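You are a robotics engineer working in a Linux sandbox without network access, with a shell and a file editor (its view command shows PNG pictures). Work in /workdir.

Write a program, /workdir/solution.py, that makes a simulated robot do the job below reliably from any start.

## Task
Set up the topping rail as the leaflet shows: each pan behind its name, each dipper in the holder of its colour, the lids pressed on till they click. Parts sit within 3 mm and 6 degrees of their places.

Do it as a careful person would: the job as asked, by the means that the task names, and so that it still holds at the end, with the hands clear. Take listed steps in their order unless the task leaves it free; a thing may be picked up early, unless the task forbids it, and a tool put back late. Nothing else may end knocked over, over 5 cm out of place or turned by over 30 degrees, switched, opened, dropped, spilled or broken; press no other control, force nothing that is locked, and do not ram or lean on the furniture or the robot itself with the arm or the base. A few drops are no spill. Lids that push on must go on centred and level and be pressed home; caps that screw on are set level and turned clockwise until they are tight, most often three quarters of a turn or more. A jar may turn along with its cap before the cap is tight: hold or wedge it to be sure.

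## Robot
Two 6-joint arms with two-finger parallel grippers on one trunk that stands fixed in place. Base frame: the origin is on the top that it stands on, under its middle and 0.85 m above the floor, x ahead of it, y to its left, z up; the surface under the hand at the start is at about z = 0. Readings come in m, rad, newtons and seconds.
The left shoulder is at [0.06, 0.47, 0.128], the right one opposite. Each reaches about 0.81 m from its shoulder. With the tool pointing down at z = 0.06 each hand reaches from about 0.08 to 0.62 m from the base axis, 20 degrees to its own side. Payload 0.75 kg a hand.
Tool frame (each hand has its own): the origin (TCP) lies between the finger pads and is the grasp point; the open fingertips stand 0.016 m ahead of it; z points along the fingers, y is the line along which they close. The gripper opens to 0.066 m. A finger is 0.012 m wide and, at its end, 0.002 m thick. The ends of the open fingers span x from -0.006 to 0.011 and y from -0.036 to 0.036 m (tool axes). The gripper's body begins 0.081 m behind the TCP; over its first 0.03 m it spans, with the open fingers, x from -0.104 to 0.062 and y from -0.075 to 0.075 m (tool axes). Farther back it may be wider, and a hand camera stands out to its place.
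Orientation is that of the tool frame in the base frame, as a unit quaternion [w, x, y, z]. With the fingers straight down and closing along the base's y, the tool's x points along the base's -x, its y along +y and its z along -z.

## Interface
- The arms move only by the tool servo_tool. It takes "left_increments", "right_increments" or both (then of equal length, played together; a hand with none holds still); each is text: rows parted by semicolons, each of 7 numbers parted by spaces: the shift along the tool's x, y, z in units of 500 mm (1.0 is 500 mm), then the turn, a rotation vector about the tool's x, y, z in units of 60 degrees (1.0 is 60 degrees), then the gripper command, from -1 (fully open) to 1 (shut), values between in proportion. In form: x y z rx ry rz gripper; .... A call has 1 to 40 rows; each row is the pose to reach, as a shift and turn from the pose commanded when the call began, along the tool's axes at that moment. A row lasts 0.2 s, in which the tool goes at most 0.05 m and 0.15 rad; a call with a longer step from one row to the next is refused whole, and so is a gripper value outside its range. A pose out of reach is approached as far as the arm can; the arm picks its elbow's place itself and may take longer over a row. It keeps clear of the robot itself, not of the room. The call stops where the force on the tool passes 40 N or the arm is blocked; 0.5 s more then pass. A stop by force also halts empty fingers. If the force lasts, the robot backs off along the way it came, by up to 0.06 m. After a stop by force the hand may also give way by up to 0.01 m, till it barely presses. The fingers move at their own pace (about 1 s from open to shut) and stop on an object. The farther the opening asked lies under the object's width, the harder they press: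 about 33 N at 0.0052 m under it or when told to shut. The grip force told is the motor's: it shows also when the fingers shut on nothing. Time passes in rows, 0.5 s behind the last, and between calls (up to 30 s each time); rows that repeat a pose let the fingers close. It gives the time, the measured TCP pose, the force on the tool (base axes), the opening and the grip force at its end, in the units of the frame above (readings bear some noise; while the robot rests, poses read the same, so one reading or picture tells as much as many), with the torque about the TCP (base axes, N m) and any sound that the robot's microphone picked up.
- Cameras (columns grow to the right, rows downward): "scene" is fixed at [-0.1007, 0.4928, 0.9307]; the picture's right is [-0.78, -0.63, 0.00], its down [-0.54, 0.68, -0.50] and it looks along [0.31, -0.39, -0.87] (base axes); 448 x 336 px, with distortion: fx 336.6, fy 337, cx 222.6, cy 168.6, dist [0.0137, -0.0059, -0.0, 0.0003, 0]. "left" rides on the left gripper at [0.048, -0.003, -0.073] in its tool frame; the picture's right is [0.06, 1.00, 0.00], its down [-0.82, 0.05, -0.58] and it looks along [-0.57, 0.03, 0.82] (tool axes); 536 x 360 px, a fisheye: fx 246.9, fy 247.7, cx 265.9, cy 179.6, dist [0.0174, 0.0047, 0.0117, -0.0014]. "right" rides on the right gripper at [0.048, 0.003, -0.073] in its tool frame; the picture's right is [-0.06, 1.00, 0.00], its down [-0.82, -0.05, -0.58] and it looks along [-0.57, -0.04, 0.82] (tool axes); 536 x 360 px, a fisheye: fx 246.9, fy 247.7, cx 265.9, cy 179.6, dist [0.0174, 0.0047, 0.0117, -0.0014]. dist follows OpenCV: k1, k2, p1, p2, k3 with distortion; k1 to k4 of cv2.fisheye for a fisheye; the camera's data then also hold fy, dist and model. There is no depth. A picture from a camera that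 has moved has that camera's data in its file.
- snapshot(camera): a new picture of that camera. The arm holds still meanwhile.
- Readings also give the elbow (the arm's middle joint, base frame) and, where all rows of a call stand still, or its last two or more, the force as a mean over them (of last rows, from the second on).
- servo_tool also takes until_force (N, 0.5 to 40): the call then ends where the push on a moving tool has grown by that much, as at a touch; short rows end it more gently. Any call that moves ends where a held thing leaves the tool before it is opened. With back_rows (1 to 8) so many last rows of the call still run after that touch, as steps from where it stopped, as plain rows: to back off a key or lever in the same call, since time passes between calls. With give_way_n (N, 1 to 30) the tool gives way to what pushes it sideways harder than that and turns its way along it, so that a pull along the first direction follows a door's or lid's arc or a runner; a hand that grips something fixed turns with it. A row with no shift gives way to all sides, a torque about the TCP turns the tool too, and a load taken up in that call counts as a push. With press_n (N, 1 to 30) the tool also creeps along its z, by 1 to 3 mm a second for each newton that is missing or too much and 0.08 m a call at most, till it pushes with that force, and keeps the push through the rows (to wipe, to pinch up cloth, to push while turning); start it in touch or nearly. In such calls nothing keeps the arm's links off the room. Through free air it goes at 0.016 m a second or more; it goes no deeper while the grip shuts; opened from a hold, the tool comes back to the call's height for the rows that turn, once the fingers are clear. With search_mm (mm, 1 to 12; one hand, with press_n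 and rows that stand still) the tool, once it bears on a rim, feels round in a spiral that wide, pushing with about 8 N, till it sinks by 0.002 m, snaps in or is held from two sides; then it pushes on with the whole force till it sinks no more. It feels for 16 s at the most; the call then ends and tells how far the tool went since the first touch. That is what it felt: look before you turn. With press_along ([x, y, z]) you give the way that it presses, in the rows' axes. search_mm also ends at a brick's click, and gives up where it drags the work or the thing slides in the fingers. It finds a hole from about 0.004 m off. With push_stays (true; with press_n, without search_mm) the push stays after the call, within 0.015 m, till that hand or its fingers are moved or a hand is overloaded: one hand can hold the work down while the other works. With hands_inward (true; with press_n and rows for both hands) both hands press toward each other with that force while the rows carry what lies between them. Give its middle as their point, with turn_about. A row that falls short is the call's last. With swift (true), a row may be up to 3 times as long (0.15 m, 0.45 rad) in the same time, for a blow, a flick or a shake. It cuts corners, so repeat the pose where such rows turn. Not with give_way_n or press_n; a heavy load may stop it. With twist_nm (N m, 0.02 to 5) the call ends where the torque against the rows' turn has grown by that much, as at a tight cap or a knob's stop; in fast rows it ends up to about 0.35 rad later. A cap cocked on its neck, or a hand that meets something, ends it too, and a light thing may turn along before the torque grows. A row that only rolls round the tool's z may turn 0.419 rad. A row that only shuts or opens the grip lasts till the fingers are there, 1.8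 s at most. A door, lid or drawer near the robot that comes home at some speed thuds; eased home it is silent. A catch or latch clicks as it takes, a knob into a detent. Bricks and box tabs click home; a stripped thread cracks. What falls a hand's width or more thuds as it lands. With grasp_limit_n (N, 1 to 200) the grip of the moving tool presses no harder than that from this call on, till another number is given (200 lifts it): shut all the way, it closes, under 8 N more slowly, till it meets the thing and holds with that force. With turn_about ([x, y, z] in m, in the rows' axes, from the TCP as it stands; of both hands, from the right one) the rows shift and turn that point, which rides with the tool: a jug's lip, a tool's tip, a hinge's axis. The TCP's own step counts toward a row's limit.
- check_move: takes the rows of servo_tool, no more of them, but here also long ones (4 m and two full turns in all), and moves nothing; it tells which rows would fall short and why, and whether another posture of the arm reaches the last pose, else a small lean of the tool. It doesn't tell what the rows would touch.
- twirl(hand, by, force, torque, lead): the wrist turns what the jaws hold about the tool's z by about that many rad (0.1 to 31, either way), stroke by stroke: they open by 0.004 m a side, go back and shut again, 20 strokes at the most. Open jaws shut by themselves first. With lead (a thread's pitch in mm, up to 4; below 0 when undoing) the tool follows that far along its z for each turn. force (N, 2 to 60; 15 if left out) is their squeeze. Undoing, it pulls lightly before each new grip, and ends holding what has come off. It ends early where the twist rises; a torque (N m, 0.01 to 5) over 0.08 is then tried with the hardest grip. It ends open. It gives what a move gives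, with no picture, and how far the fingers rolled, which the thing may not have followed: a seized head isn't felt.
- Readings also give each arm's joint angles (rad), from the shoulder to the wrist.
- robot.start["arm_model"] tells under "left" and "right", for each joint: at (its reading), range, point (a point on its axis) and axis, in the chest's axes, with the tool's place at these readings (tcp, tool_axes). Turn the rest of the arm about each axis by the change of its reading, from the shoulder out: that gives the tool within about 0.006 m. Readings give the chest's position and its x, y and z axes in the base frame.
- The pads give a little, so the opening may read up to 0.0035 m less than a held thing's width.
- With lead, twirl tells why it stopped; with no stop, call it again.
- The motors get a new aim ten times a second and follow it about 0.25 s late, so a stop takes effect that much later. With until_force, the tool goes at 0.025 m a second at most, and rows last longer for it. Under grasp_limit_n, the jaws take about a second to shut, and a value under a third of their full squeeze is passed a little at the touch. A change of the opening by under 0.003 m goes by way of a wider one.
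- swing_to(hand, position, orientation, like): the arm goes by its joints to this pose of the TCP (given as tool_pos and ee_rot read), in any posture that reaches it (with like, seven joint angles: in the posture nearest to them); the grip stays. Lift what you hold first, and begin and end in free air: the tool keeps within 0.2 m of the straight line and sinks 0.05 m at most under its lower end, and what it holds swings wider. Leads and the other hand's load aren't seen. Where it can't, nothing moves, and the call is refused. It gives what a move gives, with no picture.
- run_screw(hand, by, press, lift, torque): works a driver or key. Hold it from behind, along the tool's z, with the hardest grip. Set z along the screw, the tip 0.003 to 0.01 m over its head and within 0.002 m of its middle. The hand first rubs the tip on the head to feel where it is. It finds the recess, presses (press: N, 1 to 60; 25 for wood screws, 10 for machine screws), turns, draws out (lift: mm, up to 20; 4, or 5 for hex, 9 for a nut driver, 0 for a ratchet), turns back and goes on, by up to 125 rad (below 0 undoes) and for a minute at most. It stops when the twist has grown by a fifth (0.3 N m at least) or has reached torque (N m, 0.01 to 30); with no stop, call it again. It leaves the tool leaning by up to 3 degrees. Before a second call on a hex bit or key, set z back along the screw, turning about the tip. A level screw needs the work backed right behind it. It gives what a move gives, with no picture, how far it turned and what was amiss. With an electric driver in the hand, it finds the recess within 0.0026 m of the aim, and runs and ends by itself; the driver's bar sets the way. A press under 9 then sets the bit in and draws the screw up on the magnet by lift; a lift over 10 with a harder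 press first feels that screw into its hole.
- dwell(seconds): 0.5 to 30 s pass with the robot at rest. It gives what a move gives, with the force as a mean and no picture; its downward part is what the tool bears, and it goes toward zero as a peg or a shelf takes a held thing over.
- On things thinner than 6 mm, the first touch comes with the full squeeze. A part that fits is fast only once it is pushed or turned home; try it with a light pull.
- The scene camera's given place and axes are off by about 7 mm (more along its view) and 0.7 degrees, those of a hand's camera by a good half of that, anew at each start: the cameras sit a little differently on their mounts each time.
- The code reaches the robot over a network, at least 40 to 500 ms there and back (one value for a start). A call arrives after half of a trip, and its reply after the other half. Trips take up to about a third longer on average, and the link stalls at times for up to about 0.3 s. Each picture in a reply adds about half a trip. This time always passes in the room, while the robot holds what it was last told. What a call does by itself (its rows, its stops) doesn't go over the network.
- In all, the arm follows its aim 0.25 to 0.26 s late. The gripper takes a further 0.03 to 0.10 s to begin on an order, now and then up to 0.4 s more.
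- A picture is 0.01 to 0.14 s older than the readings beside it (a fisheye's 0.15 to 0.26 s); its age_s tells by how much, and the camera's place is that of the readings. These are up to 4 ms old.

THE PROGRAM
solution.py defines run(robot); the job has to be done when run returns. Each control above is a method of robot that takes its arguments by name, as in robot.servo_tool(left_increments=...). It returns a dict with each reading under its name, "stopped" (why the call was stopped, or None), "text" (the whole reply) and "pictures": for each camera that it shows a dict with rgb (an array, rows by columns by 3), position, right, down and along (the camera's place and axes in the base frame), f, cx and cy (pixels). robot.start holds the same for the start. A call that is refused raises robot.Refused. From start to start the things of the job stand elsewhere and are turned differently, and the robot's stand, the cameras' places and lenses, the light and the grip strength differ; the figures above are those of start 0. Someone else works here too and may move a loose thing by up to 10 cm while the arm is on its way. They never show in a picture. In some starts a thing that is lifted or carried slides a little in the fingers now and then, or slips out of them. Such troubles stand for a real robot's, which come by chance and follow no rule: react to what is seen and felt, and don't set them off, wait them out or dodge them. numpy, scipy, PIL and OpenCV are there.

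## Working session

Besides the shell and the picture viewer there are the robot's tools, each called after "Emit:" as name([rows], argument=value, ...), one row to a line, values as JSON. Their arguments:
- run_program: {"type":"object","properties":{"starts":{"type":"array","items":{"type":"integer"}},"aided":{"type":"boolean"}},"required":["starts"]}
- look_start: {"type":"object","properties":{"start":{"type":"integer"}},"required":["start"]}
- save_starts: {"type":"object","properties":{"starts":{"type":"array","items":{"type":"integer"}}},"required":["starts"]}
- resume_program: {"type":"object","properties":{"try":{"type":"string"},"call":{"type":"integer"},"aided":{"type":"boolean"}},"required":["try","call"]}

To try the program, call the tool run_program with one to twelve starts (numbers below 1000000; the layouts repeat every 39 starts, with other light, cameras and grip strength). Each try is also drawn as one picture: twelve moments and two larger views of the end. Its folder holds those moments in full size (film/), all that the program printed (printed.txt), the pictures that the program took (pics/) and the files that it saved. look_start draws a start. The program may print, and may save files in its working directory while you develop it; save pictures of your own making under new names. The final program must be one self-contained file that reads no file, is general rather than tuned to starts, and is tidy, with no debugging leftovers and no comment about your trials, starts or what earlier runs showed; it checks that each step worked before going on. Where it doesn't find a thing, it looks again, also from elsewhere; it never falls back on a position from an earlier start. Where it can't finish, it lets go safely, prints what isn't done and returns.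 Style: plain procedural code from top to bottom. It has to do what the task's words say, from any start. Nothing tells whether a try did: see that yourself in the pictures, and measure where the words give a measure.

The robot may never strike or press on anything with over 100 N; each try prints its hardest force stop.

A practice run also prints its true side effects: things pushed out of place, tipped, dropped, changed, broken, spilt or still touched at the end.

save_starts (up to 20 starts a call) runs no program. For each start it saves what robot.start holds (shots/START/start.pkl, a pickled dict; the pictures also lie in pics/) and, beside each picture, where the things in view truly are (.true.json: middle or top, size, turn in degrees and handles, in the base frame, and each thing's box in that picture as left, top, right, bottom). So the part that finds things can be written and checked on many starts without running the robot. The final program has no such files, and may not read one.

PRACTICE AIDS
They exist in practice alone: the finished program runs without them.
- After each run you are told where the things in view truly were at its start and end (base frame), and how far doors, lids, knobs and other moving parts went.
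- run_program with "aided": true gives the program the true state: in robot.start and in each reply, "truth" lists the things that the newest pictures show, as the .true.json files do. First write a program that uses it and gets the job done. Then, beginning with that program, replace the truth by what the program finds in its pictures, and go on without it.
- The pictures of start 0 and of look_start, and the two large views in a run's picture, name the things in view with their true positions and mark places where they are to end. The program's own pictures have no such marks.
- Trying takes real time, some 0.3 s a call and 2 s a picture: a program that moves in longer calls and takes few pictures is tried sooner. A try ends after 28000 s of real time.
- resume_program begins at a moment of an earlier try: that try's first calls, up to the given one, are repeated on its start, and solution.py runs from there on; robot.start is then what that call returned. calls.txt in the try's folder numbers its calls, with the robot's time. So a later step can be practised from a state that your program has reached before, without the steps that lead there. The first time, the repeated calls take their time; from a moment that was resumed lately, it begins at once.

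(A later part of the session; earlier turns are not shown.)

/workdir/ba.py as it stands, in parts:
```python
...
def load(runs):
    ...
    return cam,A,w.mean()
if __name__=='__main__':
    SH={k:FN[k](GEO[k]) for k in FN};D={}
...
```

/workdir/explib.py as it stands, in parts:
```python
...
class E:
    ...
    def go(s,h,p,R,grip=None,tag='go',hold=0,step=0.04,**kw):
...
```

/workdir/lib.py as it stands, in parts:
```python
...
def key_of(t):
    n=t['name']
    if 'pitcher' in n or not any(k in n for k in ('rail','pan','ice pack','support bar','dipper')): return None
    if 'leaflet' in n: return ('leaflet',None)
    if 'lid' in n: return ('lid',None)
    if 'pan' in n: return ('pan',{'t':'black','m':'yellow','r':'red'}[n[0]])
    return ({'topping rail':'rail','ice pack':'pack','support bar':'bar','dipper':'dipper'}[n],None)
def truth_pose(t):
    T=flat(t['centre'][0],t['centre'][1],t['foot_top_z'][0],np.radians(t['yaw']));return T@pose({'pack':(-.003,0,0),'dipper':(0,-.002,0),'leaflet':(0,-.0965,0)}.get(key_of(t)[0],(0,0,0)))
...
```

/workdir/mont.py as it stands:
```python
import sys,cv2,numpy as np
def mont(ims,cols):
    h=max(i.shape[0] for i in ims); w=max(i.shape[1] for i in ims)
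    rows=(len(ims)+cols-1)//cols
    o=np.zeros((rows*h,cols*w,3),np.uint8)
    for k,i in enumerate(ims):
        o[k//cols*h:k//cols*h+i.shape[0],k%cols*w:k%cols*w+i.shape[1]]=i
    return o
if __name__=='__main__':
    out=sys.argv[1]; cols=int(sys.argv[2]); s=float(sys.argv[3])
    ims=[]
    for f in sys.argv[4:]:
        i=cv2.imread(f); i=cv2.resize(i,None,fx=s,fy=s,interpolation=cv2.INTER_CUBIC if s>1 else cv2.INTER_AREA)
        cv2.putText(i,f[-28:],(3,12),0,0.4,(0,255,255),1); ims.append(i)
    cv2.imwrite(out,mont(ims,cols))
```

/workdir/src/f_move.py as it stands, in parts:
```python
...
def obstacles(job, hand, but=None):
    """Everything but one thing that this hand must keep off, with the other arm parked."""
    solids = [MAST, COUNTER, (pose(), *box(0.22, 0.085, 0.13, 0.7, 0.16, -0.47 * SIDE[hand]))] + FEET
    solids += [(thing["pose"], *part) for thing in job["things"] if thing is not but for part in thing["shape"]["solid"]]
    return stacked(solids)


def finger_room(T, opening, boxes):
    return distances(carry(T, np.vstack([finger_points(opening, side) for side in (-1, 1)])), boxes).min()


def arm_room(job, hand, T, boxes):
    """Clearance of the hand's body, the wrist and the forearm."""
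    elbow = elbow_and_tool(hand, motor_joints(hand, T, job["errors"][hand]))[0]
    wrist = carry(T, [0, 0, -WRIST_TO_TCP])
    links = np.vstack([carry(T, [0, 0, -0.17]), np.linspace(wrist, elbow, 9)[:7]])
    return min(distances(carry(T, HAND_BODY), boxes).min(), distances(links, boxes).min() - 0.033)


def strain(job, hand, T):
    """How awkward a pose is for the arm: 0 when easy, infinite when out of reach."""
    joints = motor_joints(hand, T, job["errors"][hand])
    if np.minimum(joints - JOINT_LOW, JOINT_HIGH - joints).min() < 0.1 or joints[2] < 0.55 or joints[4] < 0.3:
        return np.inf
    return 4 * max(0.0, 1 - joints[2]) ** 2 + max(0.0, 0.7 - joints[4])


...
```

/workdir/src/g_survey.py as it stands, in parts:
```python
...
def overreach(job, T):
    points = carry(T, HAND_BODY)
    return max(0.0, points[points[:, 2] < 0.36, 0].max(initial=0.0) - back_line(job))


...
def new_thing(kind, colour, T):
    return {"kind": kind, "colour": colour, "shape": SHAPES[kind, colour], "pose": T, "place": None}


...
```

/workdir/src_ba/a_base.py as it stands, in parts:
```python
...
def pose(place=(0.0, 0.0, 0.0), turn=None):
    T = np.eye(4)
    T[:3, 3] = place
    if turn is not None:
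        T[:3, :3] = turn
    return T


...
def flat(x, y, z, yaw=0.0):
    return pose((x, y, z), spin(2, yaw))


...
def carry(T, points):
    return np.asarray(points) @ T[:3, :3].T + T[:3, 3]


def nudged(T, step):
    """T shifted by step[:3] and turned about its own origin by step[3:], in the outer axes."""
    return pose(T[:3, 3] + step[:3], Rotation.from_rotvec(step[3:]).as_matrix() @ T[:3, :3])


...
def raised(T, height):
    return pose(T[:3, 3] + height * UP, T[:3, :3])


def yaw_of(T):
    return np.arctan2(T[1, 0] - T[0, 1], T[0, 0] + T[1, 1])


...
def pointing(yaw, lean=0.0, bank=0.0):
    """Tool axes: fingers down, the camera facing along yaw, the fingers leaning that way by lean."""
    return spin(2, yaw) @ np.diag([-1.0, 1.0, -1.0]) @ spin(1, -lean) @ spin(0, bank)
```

View /workdir/v/a.png

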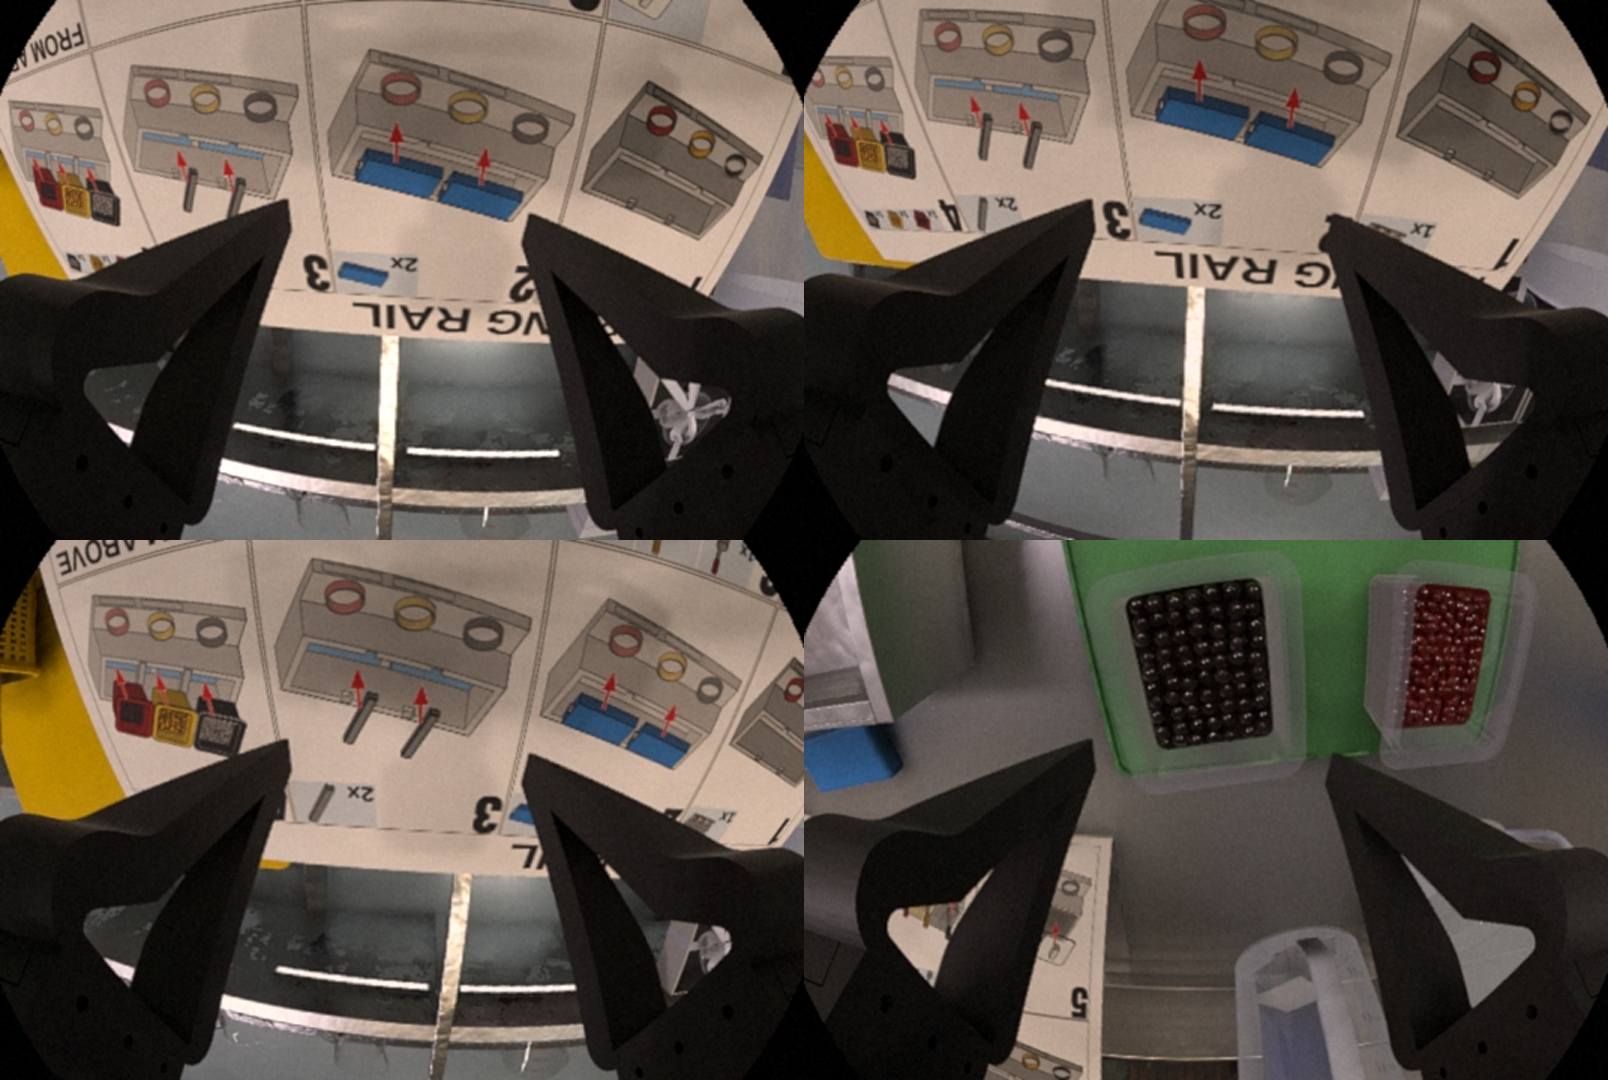

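```bash
cd /workdir; cat > src/h_plan.py <<'E'


# ---------------------------------------------------------------- planning
# For each kind: the width gripped, the openings to take and to let go, where the fingertips may go (point, yaw),
# the leans of the fingers (degrees), the turns that leave it the same, and where it waits before it goes in.

ACROSS_X, ACROSS_Y = (np.pi / 2, -np.pi / 2), (0.0, np.pi)
HANDLING = {
    "pack": {"open": 0.012, "loose": 0.005, "leans": (0, 8, 16, 24, 32), "turns": (0.0,), "wait": (0, 0, 0.098),
             "grips": [((x, 0, 0.01), yaw, 0.0536) for x in (-0.035, 0.035) for yaw in ACROSS_Y]},
    "bar": {"open": 0.016, "loose": 0.01, "leans": (0, 12, 24, 36), "turns": ACROSS_Y, "wait": (0, 0, 0.034),
            "grips": [((0, y, 0.004), yaw, 0.014) for y in (-0.024, -0.012, 0, 0.012, 0.024) for yaw in ACROSS_X]},
    "pan": {"open": 0.014, "loose": 0.008, "leans": (0, 12, 24, 36), "turns": ACROSS_Y, "wait": (0, 0, 0.072),
            "grips": [((0, y, 0.044), yaw, 0.01) for y in (-0.0493, 0.0493) for yaw in ACROSS_Y]
            + [((x, 0, 0.044), yaw, 0.01) for x in (-0.0393, 0.0393) for yaw in ACROSS_X]},
    "lid": {"open": 0.018, "loose": 0.012, "leans": (0, 12, 24, 36), "turns": ACROSS_Y, "wait": (0, 0, 0.04),
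            "grips": [((0, 0, 0.012), yaw, 0.0128) for yaw in ACROSS_X] + [((0, 0, 0.012), yaw, 0.0386) for yaw in ACROSS_Y]},
    "dipper": {"open": 0.018, "loose": 0.014, "leans": (0, 15, 30, 45, 60), "turns": (0.0,), "wait": (0, -0.012, 0.032),
               "grips": [((0, GRIP_Y, 0.092), yaw, 0.0152) for yaw in ACROSS_X]
               + [((0, GRIP_Y, 0.092), yaw, 0.01) for yaw in ACROSS_Y]}}
LOOK_HEIGHT = 0.055


def grips_of(kind):
    """The ways to hold a thing: the tool's pose in its frame, the width gripped, and how much the way is disliked."""
    for point, yaw, width in HANDLING[kind]["grips"]:
        for lean in np.radians(sorted({s * lean for lean in HANDLING[kind]["leans"] for s in (-1, 1)})):
            tips = pose(point + 0.006 * abs(np.sin(lean)) * UP, pointing(yaw, lean))
            dislike = 1.5 * lean ** 2
            if kind == "bar":
                dislike += 12 * abs(point[1] * np.sin(yaw) + 0.012)
            yield tips @ pose((-0.0025, 0, -FINGERTIP)), width, dislike


def release_pose(thing, seat, grip, opening, boxes):
    """The tool's pose for letting a thing go. Where the fingers can't get so deep, its far edge is set down first."""
    if thing["kind"] not in ("pack", "pan"):
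        return seat @ grip
    tips = carry(grip, [0, 0, FINGERTIP])
    k = np.argmax(np.abs(tips[:2]))
    away = -np.sign(tips[k]) * np.eye(3)[k]
    edge = away * 0.0505 + 0.004 * UP if thing["kind"] == "pack" else away * (0.0443, 0.0543)[k] + FLANGE * UP
    for angle in np.radians(np.arange(0, 26 if thing["kind"] == "pack" else 9, 0.5)):
        T = seat @ pose(edge, Rotation.from_rotvec(angle * np.cross(UP, away)).as_matrix()) @ pose(-edge) @ grip
        if finger_room(T, opening, boxes) > 0.001:
            break
    return T


def waiting_pose(thing, seat, T, rail):
    """Where the tool stops before it lowers a thing to T."""
    return pose(T[:3, 3] + (0.035 * UP if rail is None else rail[:3, :3] @ HANDLING[thing["kind"]]["wait"]), T[:3, :3])


def awkwardness(job, hand, low, high, opening, boxes, least):
    """The cost of working between two poses; infinite where the fingers have less room than least."""
    cost = max(strain(job, hand, T) for T in (low, high))
    if cost == np.inf:
        return cost
    poses = [nudged(low, share * gap(high, low)) for share in (0, 0.3, 0.6, 1)]
    arm = min(arm_room(job, hand, T, boxes) for T in poses)
    fingers = min(finger_room(T, opening, boxes) for T in poses)
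    if arm < 0.004 or fingers < least:
        return np.inf
    return cost + 60 * max(0.0, 0.02 - arm) + 100 * max(0.0, least + 0.003 - fingers) + 10 * overreach(job, low)


def takes(job, thing):
    """Each hand and grip that can take a thing where it lies, with the cost."""
    found = []
    for hand in HANDS:
        boxes = obstacles(job, hand, thing)
        for grip, width, dislike in grips_of(thing["kind"]):
            T = thing["pose"] @ grip
            opening = min(WIDEST, width + HANDLING[thing["kind"]]["open"])
            cost = dislike + awkwardness(job, hand, T, raised(T, LOOK_HEIGHT), opening, boxes, 0.0015)
            if cost < np.inf:
                found.append({"thing": thing, "hand": hand, "grip": grip, "width": width, "cost": cost})
    return found


def moves(job, thing, place):
    """Each way of bringing a thing to a place on the rail with one hand, the best first."""
    found, rail = [], job["rail"]["pose"]
    boxes = {hand: obstacles(job, hand, thing) for hand in HANDS}
    for take in takes(job, thing):
        hand, opening = take["hand"], take["width"] + HANDLING[thing["kind"]]["loose"]
        for turn in HANDLING[thing["kind"]]["turns"]:
            seat = rail @ place @ flat(0, 0, 0, turn)
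            if strain(job, hand, seat @ take["grip"]) < np.inf or thing["kind"] == "pack":
                T = release_pose(thing, seat, take["grip"], opening, boxes[hand])
                cost = awkwardness(job, hand, T, waiting_pose(thing, seat, T, rail), opening, boxes[hand], 0.0009)
                cost += 20 * (T[2, 3] - (seat @ take["grip"])[2, 3])
                if cost < np.inf:
                    found.append(dict(take, place=place @ flat(0, 0, 0, turn), cost=take["cost"] + cost))
    return sorted(found, key=lambda move: move["cost"])
E
cat > plantest.py <<'E'
from lib import *
import json
VERB=False
def layout(n):
    things=[];seen=[]
    for f in glob.glob(f'shots/{n}/pics/*.true.json'):
        for t in json.load(open(f))['things']:
            k=key_of(t)
            if k is None: continue
            if k[0]=='dipper': k=('dipper','red')
            T=truth_pose(t)
            if all(np.linalg.norm(T[:2,3]-o['pose'][:2,3])>.005 for o in things): things.append(new_thing(*k,T))
    job={'errors':{h:np.zeros(17) for h in HANDS},'things':things,'held':{h:None for h in HANDS}}
    job['rail']=[t for t in things if t['kind']=='rail'][0]
    return job
PL={'pack':[flat(s*PACK_X,WELL_Y,FLOOR) for s in (-1,1)],'bar':[flat(s*POCKET_X,WELL_Y,POCKET_FLOOR) for s in (-1,1)],
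 'pan':[flat(x,WELL_Y,RIM-.051) for x in SLOT_X.values()],'lid':[flat(x,WELL_Y,RIM+.002-.006) for x in SLOT_X.values()],'dipper':[flat(x,HOLDER_Y,LEDGE) for x in SLOT_X.values()]}
if __name__=='__main__':
  for n in range(int(sys.argv[1]),int(sys.argv[2])):
    job=layout(n);out=[];t0=time.time()
    for kind in PL:
        todo=[t for t in job['things'] if t['kind']==kind];places=list(range(len(PL[kind])))
        s=kind+':'
        while todo:
            t=todo.pop()
            pp=[list(SLOT_X).index(t['colour'])] if kind=='pan' else places if kind!='dipper' else [max(places,key=lambda k:(job['rail']['pose']@PL[kind][k])[1,3])]
            M=sorted([dict(m,k=k) for k in pp for m in moves(job,t,PL[kind][k])],key=lambda m:m['cost'])
            if M: m=M[0];k=m['k'];s+=' %s%.1f/%d'%(m['hand'][0],m['cost'],np.degrees(np.arccos(-m['grip'][2,2])))
            else: k=pp[0];s+=' RELAY' if takes(job,t) else ' NOTAKE'
            places.remove(k);t['pose']=job['rail']['pose']@PL[kind][k]
        out.append(s)
    print(n,(job['rail']['pose'][:2,3]*100).round(),round(np.degrees(yaw_of(job['rail']['pose']))),' | '.join(out),'%.0fs'%(time.time()-t0),flush=True)
E
export OMP_NUM_THREADS=1 OPENBLAS_NUM_THREADS=1; (timeout 550 python3 plantest.py 0 20 > /tmp/p1.txt 2>&1 &) ; timeout 550 python3 plantest.py 20 39 > /tmp/p2.txt 2>&1; sleep 15; cat /tmp/p1.txt /tmp/p2.txt
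```

```text
0 [34.  4.] -90 pack: NOTAKE r1.4/15 | bar: r0.5/11 RELAY | pan: l1.0/24 l0.7/0 l0.7/0 | lid: r0.4/0 r1.0/24 r1.9/36 | dipper: r0.9/29 r0.5/14 r0.4/0 7s
1 [33.  2.] 177 pack: l1.7/7 l2.6/32 | bar: r0.4/0 r0.8/11 | pan: l0.7/0 l0.8/0 l1.0/24 | lid: r0.4/0 r0.8/11 r1.0/24 | dipper: r0.5/14 r0.8/29 r1.5/45 6s
2 [35.  4.] -90 pack: l1.3/15 l1.8/32 | bar: r0.5/11 RELAY | pan: l1.0/24 l0.7/0 l1.0/11 | lid: r0.4/11 r0.7/24 RELAY | dipper: l0.9/29 r0.5/14 r0.4/0 9s
3 [ 29. -11.] 90 pack: r1.3/7 l1.4/7 | bar: r0.4/0 r1.1/0 | pan: l0.8/11 l1.0/24 r1.4/24 | lid: r0.4/0 r0.4/0 r0.4/0 | dipper: r0.5/14 r0.4/0 r0.4/0 6s
4 [34.  4.] -89 pack: l1.3/15 l2.0/7 | bar: l0.5/11 r0.4/11 | pan: l1.0/24 l0.7/0 l0.7/0 | lid: r0.4/0 r1.1/24 r2.0/36 | dipper: r0.9/29 r0.5/14 r0.4/0 9s
5 [35.  4.] -96 pack: l1.3/15 l1.8/32 | bar: r0.6/11 l0.4/0 | pan: l1.0/24 l0.7/0 l0.7/0 | lid: r0.4/0 r1.0/24 r1.9/36 | dipper: r1.1/29 r0.5/14 r0.4/0 8s
6 [36. -1.] -86 pack: l1.3/15 RELAY | bar: r0.4/0 l0.5/11 | pan: l1.4/36 l0.9/11 l0.7/0 | lid: r0.4/0 r0.5/11 r1.3/36 | dipper: r0.8/29 r0.4/0 r0.4/0 7s
7 [30. -6.] -89 pack: l1.3/7 RELAY | bar: r0.4/0 r1.0/11 | pan: l1.5/36 l1.0/24 l0.8/0 | lid: r0.4/0 r0.7/0 r0.7/11 | dipper: r0.5/14 r0.4/0 r0.4/0 7s
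8 [ 30. -11.] -96 pack: r1.3/15 r1.3/15 | bar: r0.4/0 r0.4/0 | pan: RELAY l1.3/36 l0.8/11 | lid: r0.4/0 r0.4/0 r0.4/0 | dipper: r0.4/0 r0.4/0 r0.4/0 10s
9 [ 35. -12.] -91 pack: r1.3/15 r1.3/7 | bar: r2.1/0 r1.1/0 | pan: RELAY l1.5/36 l1.0/24 | lid: r0.4/0 r0.5/11 r0.7/11 | dipper: r0.4/0 r0.4/0 r0.4/0 7s
10 [37. -7.] -88 pack: r1.6/24 l2.1/7 | bar: r0.4/0 r1.1/36 | pan: RELAY l1.3/24 l0.8/11 | lid: r0.4/0 r0.7/0 r1.0/24 | dipper: r0.5/14 r0.4/0 r0.4/0 7s
11 [33.  4.] 99 pack: l1.3/15 r1.4/15 | bar: r0.4/0 r1.1/36 | pan: l0.9/0 l0.7/0 l1.1/24 | lid: r0.4/0 r0.5/11 r1.3/36 | dipper: RELAY r0.8/29 r0.5/14 7s
12 [34. -6.] -95 pack: l1.5/7 RELAY | bar: r1.1/11 r0.4/0 | pan: RELAY l1.0/24 l0.8/11 | lid: r0.4/0 r0.8/0 r1.0/24 | dipper: r0.5/14 r0.4/0 r0.4/0 7s
13 [33. -5.] -91 pack: l1.4/7 r2.0/7 | bar: r0.4/0 r1.3/0 | pan: l1.8/36 l1.0/24 l0.7/0 | lid: r0.4/0 r0.9/0 r1.1/24 | dipper: r0.5/14 r0.4/0 r0.4/0 9s
14 [39. -6.] -93 pack: l2.3/32 r1.5/7 | bar: r0.5/11 r1.2/36 | pan: RELAY l1.3/36 l0.8/11 | lid: r0.4/0 r1.1/11 r2.0/36 | dipper: r0.5/14 r0.4/0 r0.4/0 6s
15 [35.  4.] -89 pack: l1.3/15 l2.5/24 | bar: r0.6/11 l0.4/0 | pan: l1.0/24 l0.8/0 l0.7/0 | lid: r0.4/0 r0.9/24 r2.0/36 | dipper: r0.9/29 r0.5/14 r0.4/0 8s
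16 [ 29. -12.] -92 pack: r1.3/7 r1.3/15 | bar: r1.0/0 r0.4/0 | pan: RELAY l1.3/36 l0.8/11 | lid: r0.4/0 r0.5/11 r0.4/0 | dipper: r0.4/0 r0.4/0 r0.4/0 9s
17 [32.  4.] -89 pack: l1.3/15 r1.3/7 | bar: r0.5/11 r1.5/36 | pan: l1.0/24 l0.7/0 l0.7/0 | lid: r0.4/0 r0.9/24 r1.4/36 | dipper: r0.8/29 r0.5/14 r0.4/0 10s
18 [35.  3.] -90 pack: l1.3/15 r1.3/7 | bar: r0.4/11 l0.6/11 | pan: l1.1/24 l0.8/11 l0.7/0 | lid: r0.4/0 r1.1/24 r1.9/36 | dipper: r0.9/29 r0.5/14 r0.4/0 8s
19 [32.  1.] 178 pack: l1.4/7 l2.4/32 | bar: r0.4/0 NOTAKE | pan: l0.7/0 l0.8/11 l1.0/24 | lid: r0.4/0 r0.4/0 r0.6/24 | dipper: r0.5/14 r0.8/29 r1.4/29 6s
20 [34.  4.] -90 pack: l1.3/15 l3.2/32 | bar: r0.6/11 l0.5/11 | pan: l1.0/24 l0.7/0 l0.7/0 | lid: r0.4/0 r1.0/24 r1.8/36 | dipper: r0.9/29 r0.5/14 r0.4/0 6s
21 [32.  5.] -92 pack: l1.3/15 l1.5/7 | bar: r0.5/11 l2.1/11 | pan: l1.0/24 l0.7/0 l0.7/0 | lid: r0.4/0 r1.0/24 r1.8/36 | dipper: r1.0/29 r0.5/14 r0.4/0 8s
22 [34. -6.] -90 pack: l1.6/7 r1.3/15 | bar: r0.4/0 r0.8/24 | pan: RELAY l1.0/24 l0.9/11 | lid: r0.4/0 r0.5/11 r1.1/24 | dipper: r0.5/14 r0.4/0 r0.4/0 9s
23 [32.  5.] -90 pack: l1.3/15 r2.6/24 | bar: r1.9/11 RELAY | pan: l0.9/11 l0.7/0 l0.7/0 | lid: r0.4/0 r1.0/24 r1.7/36 | dipper: r0.9/29 r0.5/14 r0.4/0 8s
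24 [36. -6.] -89 pack: r1.5/24 l2.0/24 | bar: r0.4/0 r0.4/11 | pan: RELAY l1.1/24 l1.0/11 | lid: r0.4/0 r0.7/0 r1.0/24 | dipper: r0.5/14 r0.4/0 r0.4/0 6s
25 [35. -5.] -89 pack: r1.3/15 l1.4/7 | bar: r0.4/0 r0.6/11 | pan: l2.1/36 l1.0/24 l0.9/11 | lid: r0.4/0 r0.8/0 r1.0/24 | dipper: r0.5/14 r0.4/0 r0.4/0 8s
26 [35. -6.] -85 pack: r1.3/15 r1.6/7 | bar: r0.5/0 r1.2/36 | pan: RELAY l1.0/24 l0.8/11 | lid: r0.4/0 r0.7/0 r1.0/24 | dipper: r0.5/14 r0.4/0 r0.4/0 7s
27 [38. -1.] -88 pack: l1.8/24 RELAY | bar: r0.5/11 r1.2/36 | pan: l1.7/36 l1.0/24 l0.7/0 | lid: r0.4/0 r0.9/24 r1.7/36 | dipper: r0.8/29 r0.5/0 r0.4/0 6s
28 [27. -5.] -21 pack: l1.3/15 RELAY | bar: r1.7/36 r1.0/0 | pan: l1.0/24 l0.8/0 l0.7/0 | lid: r0.4/0 r0.4/0 r0.4/0 | dipper: r0.4/0 r0.4/0 r0.4/0 7s
29 [36.  4.] -94 pack: l1.3/15 RELAY | bar: r0.5/11 l2.5/36 | pan: l1.1/24 l0.8/11 l0.7/0 | lid: r0.4/0 r1.0/24 RELAY | dipper: r1.1/29 r0.5/14 r0.4/0 7s
30 [34.  5.] -87 pack: l1.3/15 l2.9/24 | bar: r0.5/11 l0.5/11 | pan: l1.1/24 l0.7/0 l0.7/0 | lid: r0.4/11 r0.7/24 RELAY | dipper: r1.1/29 r0.5/14 r0.4/0 6s
31 [37. -2.] -92 pack: r1.3/15 l1.4/7 | bar: r0.5/0 r1.2/24 | pan: l1.4/36 l1.0/24 l1.0/0 | lid: r0.4/0 r0.7/11 r1.4/36 | dipper: r0.8/29 r0.4/0 r0.4/0 7s
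32 [32. -2.] -89 pack: l1.3/15 RELAY | bar: r0.4/0 r1.3/36 | pan: l1.3/36 l0.8/11 l0.7/0 | lid: r0.4/0 r1.0/11 r1.2/24 | dipper: r0.5/14 r0.4/0 r0.4/0 8s
33 [ 29. -11.] -90 pack: l2.0/24 r2.1/7 | bar: r1.2/0 r0.5/11 | pan: RELAY l1.3/24 l0.8/11 | lid: r0.4/0 r0.4/0 r0.4/0 | dipper: r0.4/0 r0.4/0 r0.4/0 5s
34 [35.  3.] -89 pack: l1.4/7 RELAY | bar: r0.5/11 r1.7/36 | pan: l1.1/24 l0.8/11 l0.7/0 | lid: r0.4/0 r0.6/24 r1.5/36 | dipper: r0.9/29 r0.5/14 r0.4/0 8s
35 [34.  3.] -87 pack: l1.3/15 RELAY | bar: r0.5/11 r3.3/36 | pan: l1.0/24 l0.8/11 l0.7/0 | lid: r0.4/0 r1.2/24 r2.0/36 | dipper: r0.8/29 r0.5/14 r0.4/0 11s
36 [33.  3.] -95 pack: l1.3/15 r1.8/15 | bar: r0.4/11 RELAY | pan: l1.0/24 l0.7/0 l0.7/0 | lid: r0.4/0 r0.8/24 r1.5/36 | dipper: r0.8/29 r0.5/14 r0.4/0 9s
37 [29. -6.] -85 pack: r1.3/7 l1.3/7 | bar: r0.4/0 r1.5/0 | pan: l1.5/36 l1.0/24 l0.7/0 | lid: r0.4/0 r0.4/0 r0.4/11 | dipper: r0.4/0 r0.4/0 r0.4/0 9s
38 [35.  0.] -89 pack: l1.3/15 RELAY | bar: l0.4/0 r0.5/0 | pan: l1.3/36 l0.8/11 l0.7/0 | lid: r0.4/0 r0.6/11 r2.5/36 | dipper: r0.8/29 r0.4/0 r0.4/0 8s
```

```bash
cd /workdir; cat > t.py <<'E'
from plantest import *
for n,kind,xy in ((0,'pack',(.481,.029)),(19,'bar',(.614,-.222))):
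    job=layout(n)
    for t in job['things']:
        if t['kind'] in('leaflet','rail') or np.linalg.norm(t['pose'][:2,3]-xy)<.2: print(t['kind'],t['pose'][:3,3]*1e3,np.degrees(yaw_of(t['pose'])))
    t=[t for t in job['things'] if t['kind']==kind and np.linalg.norm(t['pose'][:2,3]-xy)<.02][0]
    for hand in HANDS:
        boxes=obstacles(job,hand,t)
        for p,yaw,w in HANDLING[kind]['grips']+([((0,0,.01),y,.0536) for y in ACROSS_Y] if kind=='pack' else [((0,y,.004),a,.014) for y in (-.045,.045) for a in ACROSS_X]):
          for lean in np.radians(np.arange(-60,61,12)):
            T=t['pose']@pose(p + 0.006 * abs(np.sin(lean)) * UP, pointing(yaw, lean))@pose((-0.0025, 0, -FINGERTIP))
            s=max(strain(job,hand,T),strain(job,hand,raised(T,.055)))
            if s<np.inf:
                P=[raised(T,h) for h in (0,.02,.04,.055)]
                a=min(arm_room(job,hand,X,boxes) for X in P)*1e3;f=min(finger_room(X,w+.012,boxes) for X in P)*1e3
                if a>-15 and f>-4: print(hand,p,round(np.degrees(yaw)),round(np.degrees(lean)),'%.2f arm %.1f fing %.1f'%(s,a,f))
E
python3 t.py
```

```text
rail [335.  41.   0.] -90.0
pack [480.58  31.97   0.  ] -82.0
left (0.035, 0, 0.01) 0 24 0.27 arm 4.2 fing -3.8
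right (-0.035, 0, 0.01) 0 -48 0.27 arm -4.4 fing -0.6
right (-0.035, 0, 0.01) 180 48 0.34 arm -3.0 fing -1.0
right (-0.035, 0, 0.01) 180 60 0.03 arm -5.6 fing 0.7
right (0.035, 0, 0.01) 0 -48 0.00 arm -2.2 fing 9.1
right (0.035, 0, 0.01) 0 -36 0.05 arm -2.3 fing 7.1
right (0.035, 0, 0.01) 0 -24 0.68 arm 2.1 fing 5.3
right (0.035, 0, 0.01) 180 36 0.08 arm -2.8 fing 6.8
right (0.035, 0, 0.01) 180 48 0.00 arm -2.6 fing 8.7
right (0.035, 0, 0.01) 180 60 0.00 arm -2.2 fing 10.0
right (0, 0, 0.01) 0 -48 0.02 arm -5.6 fing 4.2
right (0, 0, 0.01) 0 -36 0.39 arm -5.0 fing 2.3
right (0, 0, 0.01) 180 36 0.49 arm -4.4 fing 1.9
right (0, 0, 0.01) 180 48 0.03 arm -6.0 fing 3.8
right (0, 0, 0.01) 180 60 0.00 arm -5.9 fing 5.6
rail [324.  13.   0.] 178.0
bar [ 614. -222.    0.] 29.999999999999996
```

Emit:
look_start(start=19)

```text
time: 0.0
left_tool_pos: [0.332, 0.1177, 0.2341]
left_ee_rot: [-0.005, 0.003, 1.0, 0.007]
left_force: [1.3, -0.5, -0.3]
left_moment: [-0.02, -0.02, -0.05]
left_grip_width: 0.066
left_finger_force: 0.0
left_joint angles: [0.913, 0.321, 0.0, 1.115, 0.002, 1.723, 0.906]
left_elbow: [0.153, 0.35, 0.3941]
right_tool_pos: [0.3324, -0.118, 0.2344]
right_ee_rot: [-0.004, -0.001, 1.0, -0.007]
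right_force: [0.7, 0.8, 0.0]
right_moment: [0.01, -0.01, -0.03]
right_grip_width: 0.066
right_finger_force: 0.0
right_joint angles: [0.913, 0.319, 0.0, 1.119, -0.002, 1.721, 0.909]
right_elbow: [0.1519, -0.3509, 0.3941]
chest position: [-0.0, -0.0001, 0.128]
chest axes: [[1.0, -0.0002, 0.0], [0.0002, 1.0, 0.0], [0.0, 0.0, 1.0]]
pictures: runs/009_start19/pics/000_scene.png, runs/009_start19/pics/000_right.png, runs/009_start19/pics/000_left.png
```

```bash
cd /workdir; python3 mont.py v/a.png 2 1.7 shots/19/pics/000_scene.png shots/19/pics/000_right.png shots/0/pics/000_left.png shots/0/pics/000_right.png; python3 - <<'E'
import json,glob,pickle
import numpy as np
for n in range(39):
    L={}
    for f in glob.glob(f'shots/{n}/pics/*.true.json'):
        for t in json.load(open(f))['things']:
            if 'leaflet' in t['name']: L[t['name']]=(t['centre'],t['yaw'],t['size'])
    print(n,L)
E
```

```text
0 {}
1 {}
2 {}
3 {}
4 {}
5 {}
6 {}
7 {}
8 {}
9 {}
10 {}
11 {}
12 {}
13 {}
14 {}
15 {}
16 {}
17 {'topping rail leaflet': ([0.628, 0.088, 0.133], -96.0, [0.42, 0.193, 0.265])}
18 {}
19 {}
20 {}
21 {}
22 {}
23 {}
24 {}
25 {}
26 {}
27 {}
28 {}
29 {}
30 {}
31 {}
32 {}
33 {}
34 {'topping rail leaflet': ([0.648, 0.073, 0.133], -92.0, [0.42, 0.193, 0.265])}
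35 {}
36 {}
37 {}
38 {}
```

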